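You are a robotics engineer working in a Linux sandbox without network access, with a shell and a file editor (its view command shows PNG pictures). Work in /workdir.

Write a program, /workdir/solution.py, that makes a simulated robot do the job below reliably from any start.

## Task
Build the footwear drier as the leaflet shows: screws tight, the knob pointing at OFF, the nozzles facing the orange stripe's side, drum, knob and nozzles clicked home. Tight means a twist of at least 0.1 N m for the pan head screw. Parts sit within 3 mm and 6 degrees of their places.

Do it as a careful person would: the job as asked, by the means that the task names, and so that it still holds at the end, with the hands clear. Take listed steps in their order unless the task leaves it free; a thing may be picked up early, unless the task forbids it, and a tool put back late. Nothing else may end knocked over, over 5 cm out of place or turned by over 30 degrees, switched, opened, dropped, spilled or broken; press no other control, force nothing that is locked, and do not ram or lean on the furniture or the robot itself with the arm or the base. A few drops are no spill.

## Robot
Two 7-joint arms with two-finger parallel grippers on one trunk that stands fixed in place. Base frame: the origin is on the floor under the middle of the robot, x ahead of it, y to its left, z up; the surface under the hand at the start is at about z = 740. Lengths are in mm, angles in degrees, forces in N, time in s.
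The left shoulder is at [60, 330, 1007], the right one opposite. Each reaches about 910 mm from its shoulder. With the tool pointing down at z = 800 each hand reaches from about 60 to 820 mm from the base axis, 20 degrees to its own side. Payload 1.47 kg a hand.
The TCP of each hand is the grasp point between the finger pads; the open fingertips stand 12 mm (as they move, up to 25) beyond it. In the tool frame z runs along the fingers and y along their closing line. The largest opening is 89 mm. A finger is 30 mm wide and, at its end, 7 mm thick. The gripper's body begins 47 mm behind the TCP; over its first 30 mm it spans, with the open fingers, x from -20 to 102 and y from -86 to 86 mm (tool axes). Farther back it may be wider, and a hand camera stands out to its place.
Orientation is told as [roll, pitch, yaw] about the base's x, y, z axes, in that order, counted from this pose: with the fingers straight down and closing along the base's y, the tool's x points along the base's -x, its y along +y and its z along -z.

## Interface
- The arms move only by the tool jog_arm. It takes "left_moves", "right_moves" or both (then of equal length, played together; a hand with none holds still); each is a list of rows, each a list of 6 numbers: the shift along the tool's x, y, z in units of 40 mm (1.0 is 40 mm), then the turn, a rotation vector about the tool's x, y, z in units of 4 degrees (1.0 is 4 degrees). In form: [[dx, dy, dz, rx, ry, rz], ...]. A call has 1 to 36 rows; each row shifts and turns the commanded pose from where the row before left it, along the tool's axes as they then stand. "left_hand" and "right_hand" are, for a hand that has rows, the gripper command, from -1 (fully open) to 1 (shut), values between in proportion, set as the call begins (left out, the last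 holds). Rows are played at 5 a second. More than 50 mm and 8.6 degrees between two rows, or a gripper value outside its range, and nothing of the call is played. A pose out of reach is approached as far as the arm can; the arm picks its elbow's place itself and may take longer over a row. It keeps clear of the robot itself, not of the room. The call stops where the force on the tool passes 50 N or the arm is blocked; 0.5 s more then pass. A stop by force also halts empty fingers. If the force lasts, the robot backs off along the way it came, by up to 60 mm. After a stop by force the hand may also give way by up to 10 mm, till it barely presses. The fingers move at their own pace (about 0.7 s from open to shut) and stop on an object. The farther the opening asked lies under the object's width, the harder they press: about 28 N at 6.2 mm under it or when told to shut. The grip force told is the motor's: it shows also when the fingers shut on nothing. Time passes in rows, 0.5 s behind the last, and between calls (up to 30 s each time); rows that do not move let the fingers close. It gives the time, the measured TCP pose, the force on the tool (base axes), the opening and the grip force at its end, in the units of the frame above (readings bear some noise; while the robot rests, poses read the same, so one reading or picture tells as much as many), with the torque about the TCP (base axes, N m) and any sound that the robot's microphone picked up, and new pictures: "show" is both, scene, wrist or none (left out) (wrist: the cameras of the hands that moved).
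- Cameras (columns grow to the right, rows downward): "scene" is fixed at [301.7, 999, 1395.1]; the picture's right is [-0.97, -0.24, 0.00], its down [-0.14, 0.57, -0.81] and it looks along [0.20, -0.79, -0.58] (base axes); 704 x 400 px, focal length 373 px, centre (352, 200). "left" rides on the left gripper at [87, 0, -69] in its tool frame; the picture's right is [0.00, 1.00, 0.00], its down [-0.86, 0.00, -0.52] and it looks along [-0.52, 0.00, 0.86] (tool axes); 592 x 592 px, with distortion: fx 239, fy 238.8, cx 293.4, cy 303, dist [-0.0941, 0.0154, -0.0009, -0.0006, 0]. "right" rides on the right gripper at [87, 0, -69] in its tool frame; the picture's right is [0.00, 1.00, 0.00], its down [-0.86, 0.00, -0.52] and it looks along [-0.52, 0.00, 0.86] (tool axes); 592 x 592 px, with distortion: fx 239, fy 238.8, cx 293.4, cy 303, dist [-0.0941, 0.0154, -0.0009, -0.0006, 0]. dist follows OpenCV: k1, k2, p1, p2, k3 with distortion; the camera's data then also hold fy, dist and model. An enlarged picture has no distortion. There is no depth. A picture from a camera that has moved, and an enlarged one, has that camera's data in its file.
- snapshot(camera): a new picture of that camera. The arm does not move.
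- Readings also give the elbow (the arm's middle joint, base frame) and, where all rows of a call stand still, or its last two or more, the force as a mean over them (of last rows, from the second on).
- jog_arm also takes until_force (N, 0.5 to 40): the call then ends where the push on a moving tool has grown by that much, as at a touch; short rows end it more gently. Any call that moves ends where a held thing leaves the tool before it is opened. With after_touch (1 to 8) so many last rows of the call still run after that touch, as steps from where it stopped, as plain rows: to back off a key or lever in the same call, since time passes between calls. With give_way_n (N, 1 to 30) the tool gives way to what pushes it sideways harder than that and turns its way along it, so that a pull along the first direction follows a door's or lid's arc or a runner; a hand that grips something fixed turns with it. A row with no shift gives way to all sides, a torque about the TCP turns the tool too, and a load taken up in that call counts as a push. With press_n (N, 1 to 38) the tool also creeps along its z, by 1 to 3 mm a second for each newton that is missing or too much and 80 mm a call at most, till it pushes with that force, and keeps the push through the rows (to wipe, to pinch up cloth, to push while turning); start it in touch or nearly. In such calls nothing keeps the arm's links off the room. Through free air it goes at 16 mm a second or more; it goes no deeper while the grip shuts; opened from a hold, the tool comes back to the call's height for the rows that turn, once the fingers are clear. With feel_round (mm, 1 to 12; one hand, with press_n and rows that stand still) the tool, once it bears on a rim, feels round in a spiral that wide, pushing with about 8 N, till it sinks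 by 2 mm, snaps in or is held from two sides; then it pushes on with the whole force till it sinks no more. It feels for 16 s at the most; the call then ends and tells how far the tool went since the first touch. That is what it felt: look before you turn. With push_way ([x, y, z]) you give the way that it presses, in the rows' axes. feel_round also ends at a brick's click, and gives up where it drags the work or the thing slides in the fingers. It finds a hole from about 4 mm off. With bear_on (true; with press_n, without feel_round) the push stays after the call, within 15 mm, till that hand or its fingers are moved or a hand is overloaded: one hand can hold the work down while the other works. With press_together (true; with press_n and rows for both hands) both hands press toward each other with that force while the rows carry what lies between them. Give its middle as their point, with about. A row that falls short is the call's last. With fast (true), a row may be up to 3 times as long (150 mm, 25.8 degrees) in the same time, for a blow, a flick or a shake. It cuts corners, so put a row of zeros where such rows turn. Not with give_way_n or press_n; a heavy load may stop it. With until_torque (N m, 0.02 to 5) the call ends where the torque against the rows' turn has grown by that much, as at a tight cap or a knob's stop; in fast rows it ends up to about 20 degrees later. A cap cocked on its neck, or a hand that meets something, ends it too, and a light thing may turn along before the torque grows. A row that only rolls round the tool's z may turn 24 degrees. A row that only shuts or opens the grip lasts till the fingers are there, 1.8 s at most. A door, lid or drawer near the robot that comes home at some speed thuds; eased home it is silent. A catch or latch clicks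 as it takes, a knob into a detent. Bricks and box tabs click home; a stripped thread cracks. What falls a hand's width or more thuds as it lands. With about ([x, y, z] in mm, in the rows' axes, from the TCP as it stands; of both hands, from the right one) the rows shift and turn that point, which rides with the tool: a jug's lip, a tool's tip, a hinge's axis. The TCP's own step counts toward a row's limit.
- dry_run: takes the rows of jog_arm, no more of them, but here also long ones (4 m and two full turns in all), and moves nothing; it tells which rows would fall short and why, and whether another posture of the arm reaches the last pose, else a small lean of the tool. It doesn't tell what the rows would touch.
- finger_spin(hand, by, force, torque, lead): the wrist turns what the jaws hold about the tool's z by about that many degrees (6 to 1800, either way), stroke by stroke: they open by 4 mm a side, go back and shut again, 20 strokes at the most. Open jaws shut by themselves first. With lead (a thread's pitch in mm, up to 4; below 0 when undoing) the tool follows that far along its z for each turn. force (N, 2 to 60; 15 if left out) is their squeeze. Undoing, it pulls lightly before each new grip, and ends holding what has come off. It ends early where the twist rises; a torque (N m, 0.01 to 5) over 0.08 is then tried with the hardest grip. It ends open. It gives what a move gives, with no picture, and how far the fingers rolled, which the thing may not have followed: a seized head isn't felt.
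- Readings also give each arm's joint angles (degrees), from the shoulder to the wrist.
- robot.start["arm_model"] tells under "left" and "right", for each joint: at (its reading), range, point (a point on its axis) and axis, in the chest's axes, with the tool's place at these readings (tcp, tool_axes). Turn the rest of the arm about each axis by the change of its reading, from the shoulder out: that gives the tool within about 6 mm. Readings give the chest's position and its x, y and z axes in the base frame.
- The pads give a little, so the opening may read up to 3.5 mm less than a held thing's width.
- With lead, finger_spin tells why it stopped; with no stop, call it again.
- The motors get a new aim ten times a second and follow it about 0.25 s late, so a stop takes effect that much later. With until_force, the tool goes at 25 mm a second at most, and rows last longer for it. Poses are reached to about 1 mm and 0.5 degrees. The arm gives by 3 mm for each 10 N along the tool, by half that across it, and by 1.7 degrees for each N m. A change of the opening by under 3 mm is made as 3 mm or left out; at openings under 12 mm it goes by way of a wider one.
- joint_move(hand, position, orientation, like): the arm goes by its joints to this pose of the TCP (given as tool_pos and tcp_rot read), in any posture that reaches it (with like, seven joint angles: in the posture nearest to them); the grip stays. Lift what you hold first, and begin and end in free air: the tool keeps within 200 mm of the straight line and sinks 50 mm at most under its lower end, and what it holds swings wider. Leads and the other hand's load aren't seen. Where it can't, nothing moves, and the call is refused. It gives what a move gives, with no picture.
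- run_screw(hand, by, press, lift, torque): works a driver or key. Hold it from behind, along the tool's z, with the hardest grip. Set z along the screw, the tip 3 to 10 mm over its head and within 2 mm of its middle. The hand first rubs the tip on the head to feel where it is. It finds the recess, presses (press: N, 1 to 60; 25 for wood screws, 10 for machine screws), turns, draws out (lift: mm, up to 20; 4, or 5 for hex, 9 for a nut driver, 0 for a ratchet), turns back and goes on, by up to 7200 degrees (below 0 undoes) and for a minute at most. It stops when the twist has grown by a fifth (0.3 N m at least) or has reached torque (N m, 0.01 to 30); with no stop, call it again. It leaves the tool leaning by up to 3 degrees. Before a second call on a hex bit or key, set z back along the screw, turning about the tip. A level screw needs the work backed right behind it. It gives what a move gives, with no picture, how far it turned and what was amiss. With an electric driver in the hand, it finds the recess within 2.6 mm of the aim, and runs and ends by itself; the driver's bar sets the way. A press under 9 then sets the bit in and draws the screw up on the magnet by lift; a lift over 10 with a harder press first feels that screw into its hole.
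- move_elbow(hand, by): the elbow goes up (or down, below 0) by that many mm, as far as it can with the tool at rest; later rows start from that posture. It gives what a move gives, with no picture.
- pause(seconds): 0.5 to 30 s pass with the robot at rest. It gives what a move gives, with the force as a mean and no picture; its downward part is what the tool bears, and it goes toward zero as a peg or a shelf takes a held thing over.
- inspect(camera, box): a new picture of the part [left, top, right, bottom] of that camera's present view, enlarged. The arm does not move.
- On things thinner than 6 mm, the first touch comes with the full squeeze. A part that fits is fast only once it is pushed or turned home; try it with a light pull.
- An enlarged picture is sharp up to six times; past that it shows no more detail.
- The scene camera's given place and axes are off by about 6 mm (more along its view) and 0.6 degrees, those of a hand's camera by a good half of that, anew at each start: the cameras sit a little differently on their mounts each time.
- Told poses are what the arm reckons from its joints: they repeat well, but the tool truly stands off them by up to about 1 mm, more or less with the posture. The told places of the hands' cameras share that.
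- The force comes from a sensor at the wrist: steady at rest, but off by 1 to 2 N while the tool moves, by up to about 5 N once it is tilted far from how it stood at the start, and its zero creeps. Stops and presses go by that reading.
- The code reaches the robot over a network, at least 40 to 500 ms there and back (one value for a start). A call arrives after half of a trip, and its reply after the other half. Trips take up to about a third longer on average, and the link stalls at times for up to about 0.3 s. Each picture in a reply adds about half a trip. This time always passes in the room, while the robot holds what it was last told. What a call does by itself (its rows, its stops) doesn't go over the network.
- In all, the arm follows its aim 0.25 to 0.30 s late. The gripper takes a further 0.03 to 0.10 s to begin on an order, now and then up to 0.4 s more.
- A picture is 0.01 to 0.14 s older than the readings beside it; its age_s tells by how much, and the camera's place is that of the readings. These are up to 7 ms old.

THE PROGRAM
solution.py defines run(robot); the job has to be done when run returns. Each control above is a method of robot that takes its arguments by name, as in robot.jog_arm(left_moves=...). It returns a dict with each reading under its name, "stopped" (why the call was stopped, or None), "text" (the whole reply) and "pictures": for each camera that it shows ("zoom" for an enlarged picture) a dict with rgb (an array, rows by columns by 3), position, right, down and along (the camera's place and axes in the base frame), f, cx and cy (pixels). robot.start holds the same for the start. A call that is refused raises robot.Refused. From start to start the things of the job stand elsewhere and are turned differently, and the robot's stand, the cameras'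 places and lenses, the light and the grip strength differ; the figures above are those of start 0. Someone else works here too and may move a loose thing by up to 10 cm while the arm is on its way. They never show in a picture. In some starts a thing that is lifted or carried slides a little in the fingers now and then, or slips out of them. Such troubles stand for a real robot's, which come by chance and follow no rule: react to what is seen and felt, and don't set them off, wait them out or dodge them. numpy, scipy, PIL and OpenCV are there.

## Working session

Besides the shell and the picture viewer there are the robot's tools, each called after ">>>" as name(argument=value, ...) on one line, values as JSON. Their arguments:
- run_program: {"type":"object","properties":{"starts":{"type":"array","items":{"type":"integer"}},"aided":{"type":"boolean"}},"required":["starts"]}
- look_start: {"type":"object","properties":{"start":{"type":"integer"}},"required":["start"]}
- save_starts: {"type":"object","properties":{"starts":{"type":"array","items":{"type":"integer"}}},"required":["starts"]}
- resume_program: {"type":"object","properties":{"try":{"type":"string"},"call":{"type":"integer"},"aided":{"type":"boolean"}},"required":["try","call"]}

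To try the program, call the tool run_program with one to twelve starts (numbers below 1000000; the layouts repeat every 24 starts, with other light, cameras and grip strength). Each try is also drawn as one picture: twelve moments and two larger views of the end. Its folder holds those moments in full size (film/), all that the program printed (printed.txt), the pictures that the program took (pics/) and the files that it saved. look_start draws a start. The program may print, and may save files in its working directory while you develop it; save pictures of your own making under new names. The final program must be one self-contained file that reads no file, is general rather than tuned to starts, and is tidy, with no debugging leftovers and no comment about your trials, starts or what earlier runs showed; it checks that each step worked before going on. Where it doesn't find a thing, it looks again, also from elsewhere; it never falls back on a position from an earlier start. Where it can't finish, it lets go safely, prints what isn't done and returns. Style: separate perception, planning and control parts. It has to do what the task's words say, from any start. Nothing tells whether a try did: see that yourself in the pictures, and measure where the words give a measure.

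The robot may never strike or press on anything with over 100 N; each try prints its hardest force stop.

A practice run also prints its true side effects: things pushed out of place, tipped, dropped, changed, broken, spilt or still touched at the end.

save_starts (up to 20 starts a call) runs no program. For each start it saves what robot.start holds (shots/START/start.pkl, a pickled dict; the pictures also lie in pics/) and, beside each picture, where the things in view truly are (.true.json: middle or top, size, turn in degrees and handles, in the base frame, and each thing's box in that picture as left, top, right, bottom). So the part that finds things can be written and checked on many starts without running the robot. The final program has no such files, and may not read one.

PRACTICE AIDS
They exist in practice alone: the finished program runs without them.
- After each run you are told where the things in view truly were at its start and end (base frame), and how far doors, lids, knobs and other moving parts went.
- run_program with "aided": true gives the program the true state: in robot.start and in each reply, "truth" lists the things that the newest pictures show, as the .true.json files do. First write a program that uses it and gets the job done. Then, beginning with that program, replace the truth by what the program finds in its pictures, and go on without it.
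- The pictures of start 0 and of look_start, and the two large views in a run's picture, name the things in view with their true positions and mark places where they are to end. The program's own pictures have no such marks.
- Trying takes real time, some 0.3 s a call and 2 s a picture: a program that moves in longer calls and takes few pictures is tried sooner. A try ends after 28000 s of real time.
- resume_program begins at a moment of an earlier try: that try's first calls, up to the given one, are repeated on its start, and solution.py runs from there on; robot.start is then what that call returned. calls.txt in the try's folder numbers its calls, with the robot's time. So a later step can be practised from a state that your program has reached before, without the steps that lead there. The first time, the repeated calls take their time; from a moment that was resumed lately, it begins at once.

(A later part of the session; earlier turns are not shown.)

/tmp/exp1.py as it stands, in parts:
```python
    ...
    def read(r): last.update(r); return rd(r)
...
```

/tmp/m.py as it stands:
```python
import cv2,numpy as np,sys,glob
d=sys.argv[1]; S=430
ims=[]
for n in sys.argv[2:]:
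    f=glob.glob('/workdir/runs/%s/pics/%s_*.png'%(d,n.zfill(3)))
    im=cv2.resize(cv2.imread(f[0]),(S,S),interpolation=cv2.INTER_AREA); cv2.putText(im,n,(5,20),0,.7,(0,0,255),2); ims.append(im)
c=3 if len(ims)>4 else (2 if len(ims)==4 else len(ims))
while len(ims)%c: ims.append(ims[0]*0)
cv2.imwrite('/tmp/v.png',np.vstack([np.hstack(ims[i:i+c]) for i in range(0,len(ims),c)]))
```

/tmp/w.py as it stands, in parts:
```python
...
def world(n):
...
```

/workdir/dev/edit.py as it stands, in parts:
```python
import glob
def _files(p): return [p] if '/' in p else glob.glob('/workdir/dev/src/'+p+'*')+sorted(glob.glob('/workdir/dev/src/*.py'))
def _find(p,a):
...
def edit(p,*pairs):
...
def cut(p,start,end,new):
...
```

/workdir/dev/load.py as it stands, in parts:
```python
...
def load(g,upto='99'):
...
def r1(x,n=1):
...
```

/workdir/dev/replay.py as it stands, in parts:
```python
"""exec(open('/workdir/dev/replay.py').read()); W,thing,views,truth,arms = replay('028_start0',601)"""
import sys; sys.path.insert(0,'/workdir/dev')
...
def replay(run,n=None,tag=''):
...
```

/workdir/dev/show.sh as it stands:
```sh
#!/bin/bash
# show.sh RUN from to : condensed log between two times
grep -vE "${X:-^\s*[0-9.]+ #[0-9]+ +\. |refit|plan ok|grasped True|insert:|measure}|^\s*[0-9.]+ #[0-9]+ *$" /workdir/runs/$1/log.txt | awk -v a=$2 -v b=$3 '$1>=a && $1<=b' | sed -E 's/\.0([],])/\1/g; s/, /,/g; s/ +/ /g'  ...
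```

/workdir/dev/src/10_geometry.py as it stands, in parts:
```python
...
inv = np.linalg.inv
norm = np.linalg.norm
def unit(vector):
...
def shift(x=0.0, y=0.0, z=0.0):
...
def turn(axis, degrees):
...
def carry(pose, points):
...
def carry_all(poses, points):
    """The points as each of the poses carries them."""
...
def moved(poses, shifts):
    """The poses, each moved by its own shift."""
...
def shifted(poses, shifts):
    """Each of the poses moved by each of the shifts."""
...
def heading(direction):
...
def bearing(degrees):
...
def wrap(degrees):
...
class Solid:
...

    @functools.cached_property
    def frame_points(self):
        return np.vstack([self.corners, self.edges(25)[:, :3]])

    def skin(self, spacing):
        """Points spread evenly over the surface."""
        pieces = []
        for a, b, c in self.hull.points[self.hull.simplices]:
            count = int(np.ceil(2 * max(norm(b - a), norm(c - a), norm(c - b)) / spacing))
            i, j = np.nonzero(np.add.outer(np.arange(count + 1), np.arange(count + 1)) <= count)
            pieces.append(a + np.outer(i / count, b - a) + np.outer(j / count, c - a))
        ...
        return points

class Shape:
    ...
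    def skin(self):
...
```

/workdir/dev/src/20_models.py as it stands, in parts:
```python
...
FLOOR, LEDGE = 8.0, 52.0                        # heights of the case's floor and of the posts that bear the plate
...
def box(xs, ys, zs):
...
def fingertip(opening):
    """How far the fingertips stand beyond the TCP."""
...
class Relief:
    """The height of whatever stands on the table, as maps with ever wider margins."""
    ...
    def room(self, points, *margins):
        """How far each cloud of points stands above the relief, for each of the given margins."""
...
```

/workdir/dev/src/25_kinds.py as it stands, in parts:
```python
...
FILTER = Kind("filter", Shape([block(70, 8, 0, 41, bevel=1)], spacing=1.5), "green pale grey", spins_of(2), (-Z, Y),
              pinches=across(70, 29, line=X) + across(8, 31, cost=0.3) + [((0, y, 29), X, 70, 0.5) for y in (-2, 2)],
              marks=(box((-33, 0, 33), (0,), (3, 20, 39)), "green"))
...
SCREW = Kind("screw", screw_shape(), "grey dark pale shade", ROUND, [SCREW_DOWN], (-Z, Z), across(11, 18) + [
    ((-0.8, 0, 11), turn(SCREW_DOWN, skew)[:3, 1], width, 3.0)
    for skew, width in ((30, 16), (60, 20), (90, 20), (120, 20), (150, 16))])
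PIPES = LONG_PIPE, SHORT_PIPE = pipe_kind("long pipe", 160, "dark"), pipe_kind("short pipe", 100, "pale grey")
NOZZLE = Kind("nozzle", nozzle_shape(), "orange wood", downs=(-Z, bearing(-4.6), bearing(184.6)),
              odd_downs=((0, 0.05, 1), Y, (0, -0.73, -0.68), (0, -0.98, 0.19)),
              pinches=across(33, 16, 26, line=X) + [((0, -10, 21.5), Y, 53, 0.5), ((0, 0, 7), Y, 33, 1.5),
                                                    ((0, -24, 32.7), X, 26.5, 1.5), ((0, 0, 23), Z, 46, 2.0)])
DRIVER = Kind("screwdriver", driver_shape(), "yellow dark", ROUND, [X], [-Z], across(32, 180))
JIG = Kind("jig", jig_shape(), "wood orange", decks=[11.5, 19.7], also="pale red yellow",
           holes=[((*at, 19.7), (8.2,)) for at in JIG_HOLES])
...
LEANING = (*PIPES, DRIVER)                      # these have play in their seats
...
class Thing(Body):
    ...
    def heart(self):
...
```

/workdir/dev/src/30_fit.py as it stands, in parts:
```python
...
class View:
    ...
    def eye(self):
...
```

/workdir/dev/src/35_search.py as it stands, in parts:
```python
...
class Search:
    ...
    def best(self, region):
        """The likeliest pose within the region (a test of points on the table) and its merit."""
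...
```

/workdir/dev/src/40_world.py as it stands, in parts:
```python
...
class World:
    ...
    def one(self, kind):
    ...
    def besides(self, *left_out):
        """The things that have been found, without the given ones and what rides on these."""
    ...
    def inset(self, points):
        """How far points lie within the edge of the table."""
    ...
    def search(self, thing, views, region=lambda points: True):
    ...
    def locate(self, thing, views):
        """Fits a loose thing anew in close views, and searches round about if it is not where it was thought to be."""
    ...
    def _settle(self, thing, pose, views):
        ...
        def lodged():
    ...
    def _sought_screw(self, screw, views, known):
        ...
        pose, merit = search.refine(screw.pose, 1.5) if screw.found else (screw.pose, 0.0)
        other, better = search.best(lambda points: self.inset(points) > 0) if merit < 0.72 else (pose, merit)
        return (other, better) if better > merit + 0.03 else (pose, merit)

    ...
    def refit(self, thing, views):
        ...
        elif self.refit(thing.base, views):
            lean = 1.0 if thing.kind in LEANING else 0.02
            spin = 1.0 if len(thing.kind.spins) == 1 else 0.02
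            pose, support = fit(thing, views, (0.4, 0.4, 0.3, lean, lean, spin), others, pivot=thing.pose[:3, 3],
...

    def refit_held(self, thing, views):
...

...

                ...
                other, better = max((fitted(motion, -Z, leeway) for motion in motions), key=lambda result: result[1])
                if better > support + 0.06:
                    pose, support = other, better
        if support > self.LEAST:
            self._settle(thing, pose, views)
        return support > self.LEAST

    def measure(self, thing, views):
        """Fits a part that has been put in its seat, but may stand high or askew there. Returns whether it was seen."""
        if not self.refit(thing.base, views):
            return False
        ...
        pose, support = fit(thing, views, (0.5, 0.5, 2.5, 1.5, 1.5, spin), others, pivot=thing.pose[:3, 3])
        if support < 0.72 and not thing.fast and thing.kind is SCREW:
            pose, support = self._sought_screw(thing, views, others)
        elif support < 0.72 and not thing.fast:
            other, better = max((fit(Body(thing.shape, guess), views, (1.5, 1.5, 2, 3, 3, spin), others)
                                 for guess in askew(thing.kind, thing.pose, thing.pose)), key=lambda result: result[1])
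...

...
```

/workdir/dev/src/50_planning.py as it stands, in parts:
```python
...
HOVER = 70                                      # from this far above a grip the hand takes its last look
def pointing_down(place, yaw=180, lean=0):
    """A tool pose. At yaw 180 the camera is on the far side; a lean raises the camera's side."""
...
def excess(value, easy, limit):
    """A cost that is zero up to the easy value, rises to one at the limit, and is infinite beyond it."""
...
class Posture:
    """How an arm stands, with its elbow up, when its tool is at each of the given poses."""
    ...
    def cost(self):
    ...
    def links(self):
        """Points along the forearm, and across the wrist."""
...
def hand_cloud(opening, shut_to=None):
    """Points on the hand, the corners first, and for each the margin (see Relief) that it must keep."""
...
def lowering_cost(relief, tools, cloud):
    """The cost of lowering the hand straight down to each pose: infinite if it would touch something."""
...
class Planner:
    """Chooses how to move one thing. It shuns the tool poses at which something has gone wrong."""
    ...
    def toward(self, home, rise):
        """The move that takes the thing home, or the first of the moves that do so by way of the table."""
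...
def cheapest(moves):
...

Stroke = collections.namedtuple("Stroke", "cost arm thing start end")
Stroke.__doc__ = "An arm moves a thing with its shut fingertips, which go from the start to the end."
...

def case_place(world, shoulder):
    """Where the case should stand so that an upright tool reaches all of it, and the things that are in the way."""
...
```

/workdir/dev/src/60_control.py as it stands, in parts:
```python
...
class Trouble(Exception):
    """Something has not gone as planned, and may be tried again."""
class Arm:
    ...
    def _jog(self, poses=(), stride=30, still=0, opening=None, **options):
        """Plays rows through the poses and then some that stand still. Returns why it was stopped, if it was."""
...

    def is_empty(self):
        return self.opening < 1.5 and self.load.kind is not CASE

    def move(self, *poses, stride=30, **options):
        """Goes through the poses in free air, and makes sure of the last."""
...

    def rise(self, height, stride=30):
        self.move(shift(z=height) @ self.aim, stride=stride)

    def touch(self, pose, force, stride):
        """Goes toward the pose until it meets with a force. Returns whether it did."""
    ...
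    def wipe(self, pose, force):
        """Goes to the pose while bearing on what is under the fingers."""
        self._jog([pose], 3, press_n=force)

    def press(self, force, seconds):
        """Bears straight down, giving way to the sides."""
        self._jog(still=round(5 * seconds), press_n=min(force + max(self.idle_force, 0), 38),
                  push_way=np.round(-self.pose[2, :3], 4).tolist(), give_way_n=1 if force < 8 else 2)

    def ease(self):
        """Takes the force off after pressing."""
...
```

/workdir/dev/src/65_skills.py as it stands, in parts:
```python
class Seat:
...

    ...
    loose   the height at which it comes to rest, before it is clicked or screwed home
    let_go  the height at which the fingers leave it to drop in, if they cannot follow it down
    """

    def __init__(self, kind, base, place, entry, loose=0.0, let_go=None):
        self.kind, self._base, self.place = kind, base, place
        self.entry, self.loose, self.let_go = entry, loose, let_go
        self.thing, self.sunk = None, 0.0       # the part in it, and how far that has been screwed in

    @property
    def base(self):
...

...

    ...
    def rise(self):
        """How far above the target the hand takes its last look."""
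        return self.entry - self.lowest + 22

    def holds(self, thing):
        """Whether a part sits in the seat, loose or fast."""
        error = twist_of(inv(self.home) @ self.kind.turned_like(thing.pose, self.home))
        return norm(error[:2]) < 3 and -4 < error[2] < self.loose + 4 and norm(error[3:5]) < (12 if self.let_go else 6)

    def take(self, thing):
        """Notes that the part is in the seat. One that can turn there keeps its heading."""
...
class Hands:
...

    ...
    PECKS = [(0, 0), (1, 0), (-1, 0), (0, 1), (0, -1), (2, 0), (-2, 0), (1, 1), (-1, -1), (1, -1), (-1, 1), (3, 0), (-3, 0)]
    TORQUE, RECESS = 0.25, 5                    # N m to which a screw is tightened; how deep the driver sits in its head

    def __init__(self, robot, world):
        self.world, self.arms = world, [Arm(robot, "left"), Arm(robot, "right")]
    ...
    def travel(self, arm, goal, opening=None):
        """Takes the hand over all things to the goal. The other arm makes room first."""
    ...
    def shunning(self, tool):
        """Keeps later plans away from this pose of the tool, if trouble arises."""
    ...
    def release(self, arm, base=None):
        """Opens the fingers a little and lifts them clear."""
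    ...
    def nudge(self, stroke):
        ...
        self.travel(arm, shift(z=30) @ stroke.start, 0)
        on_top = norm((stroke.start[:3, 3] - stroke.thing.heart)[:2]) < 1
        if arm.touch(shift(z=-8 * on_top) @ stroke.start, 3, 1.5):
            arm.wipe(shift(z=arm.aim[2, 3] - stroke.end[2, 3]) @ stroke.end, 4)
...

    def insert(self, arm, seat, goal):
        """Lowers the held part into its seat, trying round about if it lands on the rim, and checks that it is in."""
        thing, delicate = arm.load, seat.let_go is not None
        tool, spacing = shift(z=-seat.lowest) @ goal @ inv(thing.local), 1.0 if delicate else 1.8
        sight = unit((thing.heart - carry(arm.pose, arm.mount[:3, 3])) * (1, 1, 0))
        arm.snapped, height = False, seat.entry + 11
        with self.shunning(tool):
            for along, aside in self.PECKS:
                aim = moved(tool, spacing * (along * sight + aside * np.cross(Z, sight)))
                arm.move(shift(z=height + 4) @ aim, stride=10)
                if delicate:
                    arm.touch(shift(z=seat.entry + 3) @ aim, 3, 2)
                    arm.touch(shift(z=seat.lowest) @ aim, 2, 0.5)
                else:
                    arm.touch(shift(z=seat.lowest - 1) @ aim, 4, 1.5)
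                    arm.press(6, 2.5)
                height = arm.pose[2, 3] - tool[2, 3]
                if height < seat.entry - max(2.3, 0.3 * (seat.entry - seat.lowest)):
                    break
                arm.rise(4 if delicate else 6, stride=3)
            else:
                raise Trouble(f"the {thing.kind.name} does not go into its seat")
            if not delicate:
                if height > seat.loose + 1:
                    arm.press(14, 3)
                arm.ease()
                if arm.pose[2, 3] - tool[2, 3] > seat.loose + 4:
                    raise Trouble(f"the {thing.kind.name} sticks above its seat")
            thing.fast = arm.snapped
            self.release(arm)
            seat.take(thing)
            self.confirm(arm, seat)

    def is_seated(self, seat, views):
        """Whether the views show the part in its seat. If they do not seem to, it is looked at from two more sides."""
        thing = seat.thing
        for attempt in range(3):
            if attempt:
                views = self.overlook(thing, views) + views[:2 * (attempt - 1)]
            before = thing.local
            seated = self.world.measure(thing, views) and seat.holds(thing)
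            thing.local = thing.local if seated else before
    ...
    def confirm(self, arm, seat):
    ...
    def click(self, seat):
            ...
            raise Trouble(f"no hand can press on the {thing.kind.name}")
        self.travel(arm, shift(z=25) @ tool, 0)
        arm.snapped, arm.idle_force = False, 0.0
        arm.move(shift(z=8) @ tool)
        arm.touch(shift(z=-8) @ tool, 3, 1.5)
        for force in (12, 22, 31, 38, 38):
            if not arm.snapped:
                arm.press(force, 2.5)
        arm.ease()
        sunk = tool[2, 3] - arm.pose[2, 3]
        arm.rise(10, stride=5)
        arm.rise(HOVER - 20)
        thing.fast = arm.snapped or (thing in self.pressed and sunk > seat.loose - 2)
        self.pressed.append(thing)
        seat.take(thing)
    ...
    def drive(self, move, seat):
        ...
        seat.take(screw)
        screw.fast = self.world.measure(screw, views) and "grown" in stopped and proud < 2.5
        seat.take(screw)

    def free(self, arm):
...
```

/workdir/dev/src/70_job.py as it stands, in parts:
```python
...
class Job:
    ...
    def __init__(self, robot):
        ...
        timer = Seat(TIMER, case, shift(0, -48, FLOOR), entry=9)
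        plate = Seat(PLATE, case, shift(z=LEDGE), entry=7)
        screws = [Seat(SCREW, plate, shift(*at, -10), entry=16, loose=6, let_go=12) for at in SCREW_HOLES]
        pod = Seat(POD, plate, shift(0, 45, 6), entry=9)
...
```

```bash
cd /workdir; cat > /tmp/e1.py <<'EOF'
import sys; sys.path.insert(0,'/workdir/dev')
from edit import *
# measure / screw search
edit('40',('''        other, better = search.best(lambda points: self.inset(points) > 0) if merit < 0.72 else (pose, merit)
''','''        other, better = search.best(lambda points: self.inset(points) > 0)
'''),
('''    def measure(self, thing, views):
        """Fits a part that has been put in its seat, but may stand high or askew there. Returns whether it was seen."""
''','''    def measure(self, thing, views, doubting=False):
        """Fits a part in its seat, and returns whether it was seen. If doubting, it tries where else it may be lodged."""
'''),
('''        if support < 0.72 and not thing.fast and thing.kind is SCREW:
            pose, support = self._sought_screw(thing, views, others)
        elif support < 0.72 and not thing.fast:
''','''        doubting &= support < 0.72 and not thing.fast
        if doubting and thing.kind is SCREW:
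            other, better = self._sought_screw(thing, views, others)
            pose, support = (other, better) if better else (pose, support)
        elif doubting:
'''),
('''                if better > support + 0.06:
                    pose, support = other, better
        if support > self.LEAST:
            self._settle(thing, pose, views)
        return support > self.LEAST

    def measure''','''                if better > support + (0.13 if thing.kind is SCREW and enough < 1 else 0.06):
                    pose, support = other, better
        if support > self.LEAST:
            self._settle(thing, pose, views)
        return support > self.LEAST

    def measure'''),
('''            lean = 1.0 if thing.kind in LEANING else 0.02
''','''            lean = 1.0 if thing.kind is DRIVER else 0.3 if thing.kind in PIPES else 0.02
'''))
edit('65',('self.world.measure(thing, views) and seat.holds(thing)','self.world.measure(thing, views, doubting=True) and seat.holds(thing)'))
# seat
edit('65',('''    let_go  the height at which the fingers leave it to drop in, if they cannot follow it down
    """

    def __init__(self, kind, base, place, entry, loose=0.0, let_go=None):
        self.kind, self._base, self.place = kind, base, place
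        self.entry, self.loose, self.let_go = entry, loose, let_go
''','''    let_go  the height at which the fingers leave it to drop in, if they cannot follow it down
    leeway  by how much it may seem to stand too high, and to tilt, while it is not yet fast
    """

    def __init__(self, kind, base, place, entry, loose=0.0, let_go=None, leeway=(4, 6)):
        self.kind, self._base, self.place = kind, base, place
        self.entry, self.loose, self.let_go, self.leeway = entry, loose, let_go, leeway
'''),
('''        return self.entry - self.lowest + 22
''','''        return self.entry - self.lowest + (37 if self.kind is NOZZLE else 22)
'''),
('''        return norm(error[:2]) < 3 and -4 < error[2] < self.loose + 4 and norm(error[3:5]) < (12 if self.let_go else 6)
''','''        high, tilt = np.maximum(self.leeway, (4, 6)) if thing.fast else self.leeway
        return norm(error[:2]) < 3 and -4 < error[2] < self.loose + high and norm(error[3:5]) < tilt
'''))
edit('70',('shift(z=LEDGE), entry=7)','shift(z=LEDGE), entry=7, leeway=(2, 1.2))'),
('entry=16, loose=6, let_go=12)','entry=16, loose=6, let_go=12, leeway=(2.5, 8))'))
edit('65',('''        screw.fast = self.world.measure(screw, views) and "grown" in stopped and proud < 2.5
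''','''        screw.fast = self.world.measure(screw, views) and "grown" in stopped and proud < 2.5
        seat.base.fast |= screw.fast
'''))
cut('65','    def insert(self, arm, seat, goal):','    def is_seated(','''    def insert(self, arm, seat, goal):
        """Lowers the held part into its seat, and checks that it is in. A nozzle wobbles, and is checked once clicked."""
        thing, tool = arm.load, shift(z=-seat.lowest) @ goal @ inv(arm.load.local)
        arm.snapped = False
        with self.shunning(tool):
            self._feel_for_seat(arm, seat, tool)
            thing.fast = arm.snapped
            self.release(arm)
            seat.take(thing)
            if thing.kind is not NOZZLE or thing.fast:
                self.confirm(arm, seat)

    def _feel_for_seat(self, arm, seat, tool):
        """Lowers the part again and again, round about the tool's pose, until it is in or too tight to come back out."""
        small = seat.let_go is not None
        sight = unit(arm.load.heart - carry(arm.pose, arm.mount[:3, 3])) * (1, 1, 0)
        steps = np.array([unit(sight), np.cross(Z, unit(sight))]) * (1.0 if small else 1.8)
        clear = seat.entry + 15
        for peck in self.PECKS:
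            aim = moved(tool, peck @ steps - small * self.SCREW_NEARER * sight)
            arm.move(shift(z=clear) @ aim, stride=10)
            if (self._lower_lightly if small else self._lower_firmly)(arm, seat, aim):
                return
            height = arm.height_over(tool)
            clear = max(height, seat.entry) + 4
            if arm.touch(shift(z=clear + 1 - height) @ arm.aim, 20, 3):
                return
        raise Trouble(f"the {seat.kind.name} does not go into its seat")

    @staticmethod
    def _lower_lightly(arm, seat, aim):
        """Lowers a part that the least force would swing in the fingers. Returns whether it has gone in."""
        arm.touch(shift(z=seat.entry + 3) @ aim, 3, 2)
        arm.touch(shift(z=seat.lowest) @ aim, 2, 0.5)
        return arm.height_over(aim) < seat.entry - 2.3

    @staticmethod
    def _lower_firmly(arm, seat, aim):
        """Lowers a part, and presses harder once it is past the rim. Returns whether it has gone in."""
        arm.touch(shift(z=seat.lowest - 1) @ aim, 4, 1.5)
        arm.press(6, 2.5)
        if arm.height_over(aim) > seat.entry - 2:
            return False
        for force in (14, 22) if seat.kind in (FILTER, NOZZLE) else (14,):
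            if arm.height_over(aim) > seat.loose + 1 + 2 * (force > 14):
                arm.press(force, 3)
        arm.ease()
        return arm.height_over(aim) < (seat.entry - 2 if seat.kind is NOZZLE else seat.loose + 4)

''')
edit('65',('''how deep the driver sits in its head
''','''how deep the driver sits in its head
    SCREW_NEARER = 0.9                          # how much nearer to the camera a held screw seems than it is
'''),
('''        self.travel(arm, shift(z=25) @ tool, 0)
        arm.snapped, arm.idle_force = False, 0.0
        arm.move(shift(z=8) @ tool)
        arm.touch(shift(z=-8) @ tool, 3, 1.5)
        for force in (12, 22, 31, 38, 38):
            if not arm.snapped:
                arm.press(force, 2.5)
        arm.ease()
        sunk = tool[2, 3] - arm.pose[2, 3]
        arm.rise(10, stride=5)
        arm.rise(HOVER - 20)
        thing.fast = arm.snapped or (thing in self.pressed and sunk > seat.loose - 2)
''','''        self.travel(arm, shift(z=25) @ tool, 0)
        arm.snapped, arm.idle_force = False, 0.0
        touched = arm.touch(shift(z=-12) @ tool, 3, 1.5)
        if touched:
            for force in (12, 22, 31, 38, 38):
                if not arm.snapped:
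                    arm.press(force, 2.5)
            arm.ease()
        sunk = -arm.height_over(tool)
        arm.rise(10, stride=5)
        arm.rise(HOVER - 20)
        thing.fast = arm.snapped or (touched and thing in self.pressed and sunk > seat.loose - 2)
'''))
edit('60',('''    def rise(self, height, stride=30):''','''    def height_over(self, pose):
        return self.pose[2, 3] - pose[2, 3]

    def rise(self, height, stride=30):'''),
('''        self._jog([pose], 3, press_n=force)
''','''        self._jog([pose], 3, press_n=force, push_way=self._downward())
'''),
('''                  push_way=np.round(-self.pose[2, :3], 4).tolist(), give_way_n=1 if force < 8 else 2)
''','''                  push_way=self._downward(), give_way_n=1 if force < 8 else 2)
'''),
('''    def is_empty(self):''','''    def _downward(self):
        """The way straight down, in the tool's axes."""
        return np.round(-self.pose[2, :3], 4).tolist()

    def is_empty(self):'''))
EOF
python3 /tmp/e1.py; grep -n "LEANING" dev/src/*; grep -n "  \. l jog_ until=3 \|click" runs/032_start13/log.txt | head -20 | cut -c1-160
```

```text
dev/src/25_kinds.py:98:LEANING = (*PIPES, DRIVER)                      # these have play in their seats
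dev/src/40_world.py:207:        riders = [other for other in self.besides() if other.base is thing and other.kind not in LEANING]
24: 195.7 #76    . l jog_ until=3 [487.9, 799.2, 775.0] F [0.2, 0.1, 1.0] o 29.6 TOUCH  
80: 379.2 #176  click drum
81: 385.8 #179    . l jog_ until=3 [580.7, 250.4, 812.8] F [0.3, -0.5, 0.6] o 0.0 TOUCH  
144: 569.9 #289    . l jog_ until=3 [656.3, 43.9, 781.4] F [0.4, -0.6, 0.2] o 69.5 TOUCH  
247: 824.4 #440    . l jog_ until=3 [459.4, 657.6, 769.3] F [0.2, -0.6, 1.2] o 18.4 TOUCH  
255: 847.6 #452    . l jog_ until=3 [630.1, 653.6, 770.6] F [0.0, 0.9, 1.0] o 10.4 TOUCH  
268: 873.4 #470    . l jog_ until=3 [624.0, 660.5, 766.6] F [-0.5, 1.4, 1.3] o 18.9 TOUCH  
276: 890.1 #480    . l jog_ until=3 [585.0, 336.4, 834.8] F [-0.4, -0.3, -1.4] o 10.4   
292: 939.3 #504    . l jog_ until=3 [645.1, 584.3, 768.1] F [0.2, -0.7, 0.4] o 10.9 TOUCH  
302: 972.6 #520    . l jog_ until=3 [642.2, 580.8, 766.1] F [0.1, -1.8, -1.2] o 20.1 TOUCH  
310: 996.6 #533    . l jog_ until=3 [576.3, 137.6, 836.1] F [-0.1, -1.1, -0.6] o 10.4   
312:1002.7 #537    . l jog_ until=3 [575.2, 137.9, 835.2] F [-0.2, -1.3, -1.3] o 10.4   
314:1008.2 #541    . l jog_ until=3 [575.7, 135.8, 835.1] F [-0.2, -1.3, -1.1] o 10.4   
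572:2157.7 #938  click knob
573:2164.9 #941    . l jog_ until=3 [521.4, 249.5, 842.2] F [-0.3, -0.8, -0.9] o 0.0 TOUCH  
673:2446.9 #1086  click nozzle
674:2453.8 #1089    . l jog_ until=3 [519.6, 178.9, 959.1] F [0.1, -0.9, -0.6] o 0.0 TOUCH  
703:2581.9 #1141    . l jog_ until=3 [479.3, -11.7, 772.7] F [0.3, -1.7, -0.7] o 52.0 TOUCH  
723:2629.8 #1168  click nozzle
724:2636.1 #1171    . l jog_ until=3 [519.8, 318.7, 959.5] F [-0.1, -0.6, -1.3] o 0.0 TOUCH  
```

```bash
cd /workdir; cat > /tmp/e2.py <<'EOF'
import sys; sys.path.insert(0,'/workdir/dev')
from edit import *
cut('50','Stroke = collections','def case_place(','''Stroke = collections.namedtuple("Stroke", "cost arm thing start end on_top")
Stroke.__doc__ = "An arm's shut fingertips go from the start to the end: on top of a thing, or else behind it."


def plan_stroke(world, thing, arms, shunned):
    """A stroke that brings a thing, which no grip fits, to more open ground: a push from behind, or a drag from above."""
    around, everything = Relief(world.besides(thing)), Relief(world.besides())
    skin, (points, margins) = thing.skin()[:300], hand_cloud(0)
    yaws, leans, backs = box(np.arange(0, 360, 45), (-15, 0, 20, 40), np.arange(0, thing.shape.radius + 20, 4)).T
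    tips = np.array([pointing_down((-back, 0, 0), yaw, lean) @ shift(lowest_tip(lean), 0, -fingertip(0))
                     for yaw, lean, back in zip(yaws, leans, backs)])
    strokes, lengths = [], np.arange(10, 61, 10)
    for angle in range(0, 360, 20):
        way = bearing(angle)
        slid = skin + lengths[:, None, None] * way
        free = np.cumprod((around.room(slid, 0)[0] > -3) & (world.inset(slid).min(1) > 30)) > 0
        if not free.any():
            continue
        crowded = np.mean(around.room(slid[free][:, :, None], Relief.WIDE)[0] < -20, axis=1) - lengths[free] / 200
        tools = shift(*thing.heart) @ turn(Z, angle) @ tips
        lifts = 1 - everything.room(carry_all(tools, points), margins)[0]
        tools, depth = moved(tools, lifts[:, None] * Z), skin[:, 2].max() - thing.heart[2] - lifts
        ends = moved(tools, np.outer(lengths[free][crowded.argmin()] + 10 * (backs > 0), way))
        costs = np.where(backs == 0, 1.5 + excess(-depth, 3, 6), excess(-depth, -12, -3) + backs / 100)
        costs += 3 * crowded.min() + np.abs(leans) / 60
        for pose in shunned:
            costs += norm((tools - pose)[:, :3] / (0.6, 0.6, 0.6, 30), axis=(1, 2)) < 1
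        for share in (0.3, 0.6, 1):
            some = np.isfinite(costs)
            costs[some] += lowering_cost(around, moved(tools + share * (ends - tools), 2 * Z)[some], hand_cloud(0))
        for arm in arms:
            posture = Posture(arm.shoulder, tools)
            total = np.where(around.room(posture.links(), Relief.FOREARM)[0] > 0, costs + posture.cost(), np.inf)
            if np.isfinite(total.min()):
                best = total.argmin()
                strokes.append(Stroke(total[best], arm, thing, tools[best], ends[best], backs[best] == 0))
    return cheapest(strokes)


def lowest_tip(lean):
    """How far the TCP of a leaning hand lies, along the tool's x, from the lowest edge of its fingertips."""
    return 13 * np.sign(lean)


''')
edit('65',('''        on_top = norm((stroke.start[:3, 3] - stroke.thing.heart)[:2]) < 1
        if arm.touch(shift(z=-8 * on_top) @ stroke.start, 3, 1.5):''','''        if arm.touch(shift(z=-8 * stroke.on_top) @ stroke.start, 3, 1.5):'''))
EOF
python3 /tmp/e2.py; sed -n '/^def box/,/^def [a-z]/p;/^def shift/,/^def [a-z]/p' dev/src/10_geometry.py; cat > /tmp/st2.py <<'EOF'
exec(open('/workdir/dev/replay.py').read())
import time
for lean in (-15,0,20):
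    p=pointing_down((0,0,0),0,lean)@shift(lowest_tip(lean),0,-fingertip(0)); c=carry(p,hand_cloud(0)[0]); print(lean,r1(c[c[:,2]<c[:,2].min()+.3].mean(0)))
for a in sys.argv[1:]:
    run,n=a.split(':'); W,t,v,truth,arms=replay(run,int(n),'locate'); W.locate(t,v); t0=time.time()
    s=plan_stroke(W,t,arms,[]); J=W.one(JIG)
    print(a,'screw in jig',r1(carry(inv(J.pose),t.heart)),'axis',r1(inv(J.pose)[:3,:3]@t.pose[:3,2],2),'%.1fs'%(time.time()-t0))
    if s: print('  cost %.1f top %s'%(s.cost,s.on_top),'tip',r1(carry(inv(J.pose)@s.start,fingertip(0)*Z)),'->',r1(carry(inv(J.pose)@s.end,fingertip(0)*Z)),'z',r1((inv(J.pose)@s.start)[:3,2],2),'x',r1((inv(J.pose)@s.start)[:3,0],2))
EOF
python3 /tmp/st2.py 032_start18:450 032_start17:533
```

```text
def shift(x=0.0, y=0.0, z=0.0):
    return frame(origin=(x, y, z))


def turn(axis, degrees):
def shifted(poses, shifts):
    """Each of the poses moved by each of the shifts."""
    return moved(poses, shifts[:, None]).reshape(-1, 4, 4)


def twist_of(pose):
-15 [-2.5, 0.0, -0.7]
0 [-0.2, 0.0, -0.0]
20 [2.4, 0.0, -0.9]
032_start18:450 screw in jig [-11.5, 49.6, 15.8] axis [0.94, -0.29, 0.19] 0.2s
032_start17:533 screw in jig [-45.6, 43.6, 16.5] axis [-0.29, -0.94, 0.19] 0.1s
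  cost 6.2 top True tip [-37.0, 38.5, 34.7] -> [-6.2, 90.0, 34.7] z [0.55, -0.33, -0.77] x [0.66, -0.39, 0.64]
```

```bash
cd /workdir; cat > /tmp/st3.py <<'EOF'
exec(open('/workdir/dev/replay.py').read())
W,t,v,truth,arms=replay('032_start18',450,'locate'); W.locate(t,v); J=W.one(JIG)
print([(o.kind.name,r1(carry(inv(J.pose),o.heart),0)) for o in W.besides(t) if norm(o.heart-t.heart)<220], 'jig yaw',heading(J.pose[:3,0]))
around=Relief(W.besides(t)); everything=Relief(W.besides()); skin=t.skin()[:300]; lengths=np.arange(10,61,10); points,margins=hand_cloud(0)
yaws, leans, backs = box(np.arange(0, 360, 45), (-15, 0, 20, 40), np.arange(0, t.shape.radius + 20, 4)).T
tips = np.array([pointing_down((-back, 0, 0), yaw, lean) @ shift(lowest_tip(lean), 0, -fingertip(0)) for yaw, lean, back in zip(yaws, leans, backs)])
for angle in range(0,360,20):
    slid = skin + lengths[:, None, None] * bearing(angle)
    tools = shift(*t.heart) @ turn(Z, angle) @ tips
    lifts = 1 - everything.room(carry_all(tools, points), margins)[0]; depth= skin[:, 2].max() - t.heart[2] - lifts
    print(wrap(angle-heading(J.pose[:3,0])).round(),r1(around.room(slid,0)[0],0),'depth top',r1(depth[backs==0].max()),'behind',r1(depth[backs>0].max()),(depth[backs>0]>3).sum())
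EOF
python3 /tmp/st3.py; python3 dev/m.py 032_start18 449 450
```

```text
[('jig', [3.0, 8.0, 20.0]), ('screwdriver', [26.0, 34.0, 156.0]), ('knob', [-63.0, -107.0, 10.0])] jig yaw 14.256255712633532
-14.0 [-0.0, -201.0, -205.0, -205.0, -205.0, -203.0] depth top -82.8 behind 8.2 10
6.0 [-0.0, -194.0, -201.0, -197.0, -71.0, 2.0] depth top -82.8 behind 7.3 7
26.0 [-0.0, 1.0, 4.0, 11.0, 11.0, 11.0] depth top -77.8 behind 7.3 6
46.0 [1.0, 11.0, 11.0, 11.0, 11.0, 11.0] depth top -82.8 behind -55.2 0
66.0 [1.0, 11.0, 11.0, 11.0, 11.0, 11.0] depth top -77.8 behind -0.9 0
86.0 [1.0, 11.0, 11.0, 11.0, 11.0, 11.0] depth top -82.8 behind -77.0 0
106.0 [1.0, 11.0, 11.0, 11.0, 11.0, 11.0] depth top -74.4 behind -129.4 0
126.0 [1.0, 11.0, 11.0, 11.0, 11.0, 11.0] depth top -82.8 behind -140.7 0
146.0 [1.0, 3.0, 11.0, 11.0, 11.0, 11.0] depth top -77.0 behind -134.8 0
166.0 [-0.0, 0.0, 1.0, -0.0, 11.0, 11.0] depth top -82.8 behind -138.2 0
-174.0 [-0.0, -0.0, -0.0, 0.0, 11.0, 11.0] depth top -82.8 behind -141.7 0
-154.0 [-0.0, -0.0, -7.0, -8.0, -7.0, 11.0] depth top -77.8 behind -134.8 0
-134.0 [-0.0, -8.0, -9.0, -9.0, -9.0, -8.0] depth top -82.8 behind -82.8 0
-114.0 [-0.0, -9.0, -9.0, -9.0, -9.0, -9.0] depth top -77.8 behind 8.4 2
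-94.0 [-0.0, -9.0, -9.0, -9.0, -8.0, -9.0] depth top -82.8 behind -54.2 0
-74.0 [-0.0, -7.0, -9.0, -8.0, -8.0, -0.0] depth top -74.4 behind 19.0 5
-54.0 [-0.0, -187.0, -201.0, -198.0, -0.0, -0.0] depth top -82.8 behind 19.0 8
-34.0 [-0.0, -201.0, -204.0, -204.0, -204.0, -201.0] depth top -77.0 behind 15.4 8
```

View /tmp/v.png

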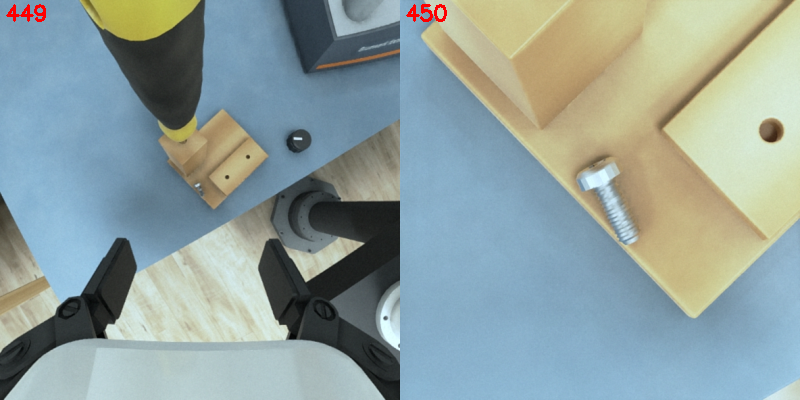

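```bash
cd /workdir; cat > /tmp/sl.py <<'EOF'
import json,glob
for s in list(range(27))+[39,49,50,1001,1002]:
    seen={}
    for f in glob.glob('/workdir/shots/%d/pics/*.true.json'%s):
        d=json.load(open(f)); d=d if isinstance(d,list) else d.get('things',d)
        for t in d:
            if 'screw' in t['name']: seen[tuple(t['centre'])]=t.get('tilt',0)
    print(s,[(list(map(int,k)),v) for k,v in seen.items()])
EOF
python3 /tmp/sl.py; grep -n "screw" runs/032_start18/log.txt | head -12 | cut -c1-150
```

```text
0 [([512, 646, 744], 79), ([464, 589, 744], 79)]
1 [([446, 477, 744], 79), ([492, 552, 756], 79)]
2 [([574, 720, 744], 79), ([505, 521, 744], 79)]
3 [([455, 645, 744], 79), ([513, 481, 756], 79)]
4 [([513, 689, 744], 79), ([415, 507, 744], 79)]
5 [([503, 684, 744], 79), ([428, 473, 744], 79)]
6 [([541, 466, 744], 79), ([585, 338, 744], 79)]
7 [([491, 692, 744], 79), ([510, 503, 744], 79)]
8 [([458, 439, 756], 79), ([537, 360, 744], 79)]
9 [([673, 454, 744], 79), ([626, 459, 744], 79)]
10 [([491, 614, 744], 79), ([453, 546, 744], 79)]
11 [([437, 522, 756], 79), ([365, 457, 744], 79)]
12 [([544, 827, 744], 79), ([428, 528, 744], 79)]
13 [([471, 660, 744], 79)]
14 [([540, 664, 744], 79), ([578, 390, 744], 79)]
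15 [([455, 556, 762], 0), ([594, 382, 744], 79)]
16 [([461, 676, 744], 79), ([423, 494, 744], 79)]
17 [([494, 543, 744], 79), ([341, 511, 756], 79)]
18 [([421, 541, 756], 79)]
19 [([456, 510, 756], 79), ([410, 249, 744], 79)]
20 [([494, 592, 744], 79), ([488, 363, 744], 79)]
21 [([474, 611, 744], 79), ([485, 380, 744], 79)]
22 [([362, 420, 744], 79), ([410, 454, 744], 79)]
23 [([497, 408, 744], 79), ([460, 256, 744], 79)]
24 [([512, 646, 744], 79), ([464, 589, 744], 79)]
25 [([446, 477, 744], 79), ([492, 552, 756], 79)]
26 [([574, 720, 744], 79), ([505, 521, 744], 79)]
39 [([455, 556, 762], 0), ([594, 382, 744], 79)]
49 [([446, 477, 744], 79), ([492, 552, 756], 79)]
50 [([574, 720, 744], 79), ([505, 521, 744], 79)]
1001 [([494, 543, 744], 79), ([341, 511, 756], 79)]
1002 [([523, 600, 744], 79), ([421, 541, 756], 79)]
7:  74.6 #41 discover; missing ['screwdriver', 'screw', 'screw'] [25s]
8:  74.6 #41 EXAMINE screwdriver [689.0, 107.0, 765.0]
11: 117.2 #47   locate screwdriver 0.16 at [689.0, 107.0, 765.0] d[0.0, 0.0, 0.0, 0.0, -0.0, 0.0]  [5s]
13: 135.3 #54   locate screwdriver 0.15 at [689.0, 107.0, 765.0] d[0.0, 0.0, 0.0, 0.0, -0.0, 0.0]  [8s]
14: 135.3 #54 EXAMINE screwdriver [609.0, 210.0, 765.0]
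19: 174.6 #66   locate screwdriver 0.38 at [609.0, 210.0, 765.0] d[0.0, 0.0, 0.0, 0.0, 0.0, 0.0]  [4s]
21: 197.3 #74   locate screwdriver 0.14 at [609.0, 210.0, 765.0] d[0.0, 0.0, 0.0, 0.0, 0.0, 0.0]  [8s]
22: 197.3 #74 EXAMINE screwdriver [625.0, 161.0, 937.0]
23: 212.8 #79   locate screwdriver 0.16 at [625.0, 161.0, 937.0] d[0.0, 0.0, 0.0, 0.0, 0.0, 0.0]  [4s]
24: 222.0 #83   locate screwdriver 0.22 at [625.0, 161.0, 937.0] d[0.0, 0.0, 0.0, 0.0, 0.0, 0.0]  [7s]
25: 222.0 #83 EXAMINE screw [520.0, 601.0, 744.0]
27: 246.5 #88   locate screw 0.77 at [520.0, 600.0, 744.0] d[-0.4, -1.3, 0.0, -7.5, -0.1, 0.0] ERR[-1.0, -1.0, -0.1] tilt 79/79 
```

```bash
cd /workdir; cat > /tmp/e3.py <<'EOF'
import sys; sys.path.insert(0,'/workdir/dev')
from edit import *
edit('50',('''    yaws, leans, backs = box(np.arange(0, 360, 45), (-15, 0, 20, 40), np.arange(0, thing.shape.radius + 20, 4)).T
    tips = np.array([pointing_down((-back, 0, 0), yaw, lean) @ shift(lowest_tip(lean), 0, -fingertip(0))
                     for yaw, lean, back in zip(yaws, leans, backs)])
''','''    steps = np.arange(0, thing.shape.radius + 20, 4)
    tips, backs = shifted(on_fingertips(), np.outer(steps, -X)), np.repeat(steps, len(on_fingertips()))
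'''),
('costs += 3 * crowded.min() + np.abs(leans) / 60','costs += 3 * crowded.min() + 4 * (1 + tools[:, 2, 2])'))
cut('50','def lowest_tip(lean):','def case_place(','')
edit('50',('''def plan_stroke(''','''@functools.cache
def on_fingertips():
    """Poses of the shut hand, upright and leaning, in which the lowest spot of its fingertips is at the origin."""
    leans = [np.eye(4), *(turn(bearing(way), lean) for way in range(0, 360, 45) for lean in (18, 32))]
    poses = np.array([lean @ pointing_down((0, 0, 0), yaw) for lean in leans for yaw in range(0, 360, 45)])
    ends = carry_all(poses, box((-14, 14), (-5, 5), (fingertip(0),)))
    return moved(poses, -np.array([end[end[:, 2] < end[:, 2].min() + 1].mean(0) for end in ends]))


def plan_stroke('''))
EOF
python3 /tmp/e3.py; sed -i '/^for lean in/,+1d' /tmp/st2.py; cat >> /tmp/st2.py <<'EOF'
    seat=[s for s in W.seats if s.kind is SCREW and not s.is_filled][0]; t0=time.time()
    m=Planner(W,t,arms).toward(seat.target,seat.rise); print('  toward',m and (round(m.cost,1),m.width,m.final),'%.1fs'%(time.time()-t0))
EOF
python3 /tmp/st2.py 032_start18:450 032_start17:533; N=14 W=170 dev/show.sh 032_start17 900 1100
```

```text
032_start18:450 screw in jig [-11.5, 49.6, 15.8] axis [0.94, -0.29, 0.19] 0.7s
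  cost 4.1 top True tip [-7.6, 47.9, 24.2] -> [17.0, 102.6, 24.2] z [0.48, -0.22, -0.85] x [0.41, 0.91, 0.0]
  toward None 0.5s
032_start17:533 screw in jig [-45.6, 43.6, 16.5] axis [-0.29, -0.94, 0.19] 0.3s
  cost 2.1 top False tip [-53.6, 21.8, 23.3] -> [0.7, 66.0, 23.3] z [0.33, -0.41, -0.85] x [-0.54, 0.66, -0.53]
  toward (np.float64(18.0), np.int64(16), False) 0.6s
 911.1 #493 locate screw 0.56 at [340,515,757] d[-1.5,0.2,-0.1,0,-0,0] ERR[-0.6,4.5,4] tilt 179/79 
 911.1 #493 TROUBLE no way is found to bring the screw to its seat
 911.1 #493 CHECK case
 926.8 #502 plan NONE screw 
 926.8 #502 plan NONE screw 
 926.8 #502 plan NONE screw 
 926.8 #502 plan NONE screw 
 926.8 #502 plan NONE screw 
 926.8 #502 plan NONE screw 
 926.8 #502 plan NONE screw 
 926.8 #502 plan NONE screw 
 926.8 #502 plan NONE screw 
 926.8 #502 EXAMINE screw [340,515,757]
 945.0 #509 locate screw 0.53 at [342,516,757] d[2.1,0.3,-0,0,-0,-0] ERR[1.5,4.8,4] tilt 179/79 
```

```bash
cd /workdir; N=40 W=150 dev/show.sh 032_start18 0 520; grep -h "discover; missing" runs/03[12]_start*/log.txt | awk '$1<130' | cut -c1-150
```

```text
 0.0 #0 STEP 0 take_stock cpu 4 rss 149
 0.0 #0 SURVEY ()
 74.6 #41 [3s]
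 74.6 #41 discover; missing ['screwdriver','screw','screw'] [25s]
 74.6 #41 EXAMINE screwdriver [689,107,765]
 117.2 #47 locate screwdriver 0.16 at [689,107,765] d[0,0,0,0,-0,0] [5s]
 135.3 #54 locate screwdriver 0.15 at [689,107,765] d[0,0,0,0,-0,0] [8s]
 135.3 #54 EXAMINE screwdriver [609,210,765]
 156.3 #58 UNWIND
 174.6 #66 locate screwdriver 0.38 at [609,210,765] d[0,0,0,0,0,0] [4s]
 197.3 #74 locate screwdriver 0.14 at [609,210,765] d[0,0,0,0,0,0] [8s]
 197.3 #74 EXAMINE screwdriver [625,161,937]
 212.8 #79 locate screwdriver 0.16 at [625,161,937] d[0,0,0,0,0,0] [4s]
 222.0 #83 locate screwdriver 0.22 at [625,161,937] d[0,0,0,0,0,0] [7s]
 222.0 #83 EXAMINE screw [520,601,744]
 246.5 #88 locate screw 0.77 at [520,600,744] d[-0.4,-1.3,0,-7.5,-0.1,0] ERR[-1,-1,-0.1] tilt 79/79 
 246.5 #88 EXAMINE screw [423,541,756]
 262.3 #91 TROUBLE the left arm fell 37 mm short (stopped in row 10 (left hand): the force on the tool changed by as much as was asked; the commanded 
 263.9 #92 SURVEY ((0,0),180)
 320.4 #126 REVIEW; missing ['screwdriver','screw'] [6s]
 320.4 #126 CHECK case
 337.0 #132 EXAMINE screwdriver [625,161,937]
 342.1 #137 locate screwdriver 0.35 at [625,161,937] d[0,0,0,0,0,0] [5s]
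 352.3 #141 locate screwdriver 0.63 at [462,537,896] d[-163.2,376.6,-41,0,0,0] 
 363.4 #146 locate screwdriver 0.57 at [462,535,896] d[0.5,-2,0.6,0,0,0] [5s]
 363.4 #146 EXAMINE screw [423,541,756]
 374.5 #150 locate screw 0.65 at [422,542,756] d[-0.4,1.4,0,-0.8,-0,0] ERR[-1.1,2.2,-0.5] tilt 79/79 
 374.5 #150 STEP 1 bring_case_near cpu 105 rss 327
 374.5 #150 GRASP timer l c1.3 w40 lean 0/0 tw 88/1 [533,322,774]->[472,716,774] 
 388.0 #156 locate timer 0.74 at [534,320,759] d[1.1,-2,0.1,-0,0,0] ERR[-0.2,-1,1.1] tilt 0/0 
 406.3 #165 held timer [0.76,0.75] d[-0.1,-0,0,-0,0.1,-0] ERR[-1,-0.5,0.6] tilt 0/0 
 416.6 #171 GRASP case l c0.5 w4 lean 0/0 tw -71/-88 [542,161,789]->[470,198,789] 
 432.0 #177 locate case 0.63 at [628,162,759] d[2.5,2.3,0.2,0,0,0] ERR[1.1,1.8,-0.6] tilt 0/0 yaw+0 
 437.9 #180 drag [625,160] [550,175] 15
 451.7 #191 EXAMINE case [551,174,760]
 465.1 #199 locate case 0.67 at [549,173,760] d[-1.5,-1.4,0,0,-0,-0] ERR[-0.9,0.9,0.5] tilt 0/0 yaw+0 
 465.1 #199 STEP 2 install motor cpu 114 rss 327
 465.1 #199 GRASP motor l c1.5 w36 lean 0/0 tw 31/1 [628,320,775]->[560,170,783] FINAL
 472.7 #203 locate motor 0.76 at [628,319,751] d[-0.1,-1.3,-0,-0,0,0] ERR[-1.2,-0.3,0.3] tilt 0/0 
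 485.9 #212 held motor [0.75,0.76] d[-0.4,0.1,0.4,-0.2,-1,-0] ERR[-1.2,1.1,0.5] tilt 0/0 
  99.3 #52 discover; missing ['short pipe', 'screw', 'screw'] [16s]
  97.0 #48 discover; missing ['screwdriver', 'screw', 'screw'] [15s]
  99.7 #52 discover; missing ['screwdriver', 'pod', 'screw', 'screw'] [15s]
  86.7 #51 discover; missing ['screwdriver', 'screw', 'screw'] [14s]
  96.9 #52 discover; missing ['screwdriver', 'screw', 'screw'] [16s]
  80.5 #50 discover; missing ['screw', 'screw'] [15s]
  83.3 #48 discover; missing ['screw', 'screw'] [15s]
  82.1 #51 discover; missing ['screw', 'screw'] [16s]
  81.3 #48 discover; missing ['screwdriver', 'screw', 'screw'] [14s]
  82.7 #51 discover; missing ['screw', 'screw'] [14s]
  76.6 #40 discover; missing ['screwdriver', 'screw', 'screw'] [26s]
  71.9 #39 discover; missing ['screwdriver', 'screw', 'screw'] [27s]
  72.1 #39 discover; missing ['screw', 'screw'] [26s]
  75.3 #36 discover; missing ['screw', 'screw'] [26s]
  78.6 #42 discover; missing ['long pipe', 'screw', 'screw'] [25s]
  71.0 #38 discover; missing ['screwdriver', 'screw', 'screw'] [27s]
  76.0 #40 discover; missing ['screwdriver', 'screw', 'screw'] [27s]
  74.5 #38 discover; missing ['screwdriver', 'screw', 'screw'] [25s]
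  74.6 #41 discover; missing ['screwdriver', 'screw', 'screw'] [25s]
  72.4 #37 discover; missing ['screwdriver', 'screw', 'screw'] [26s]
```

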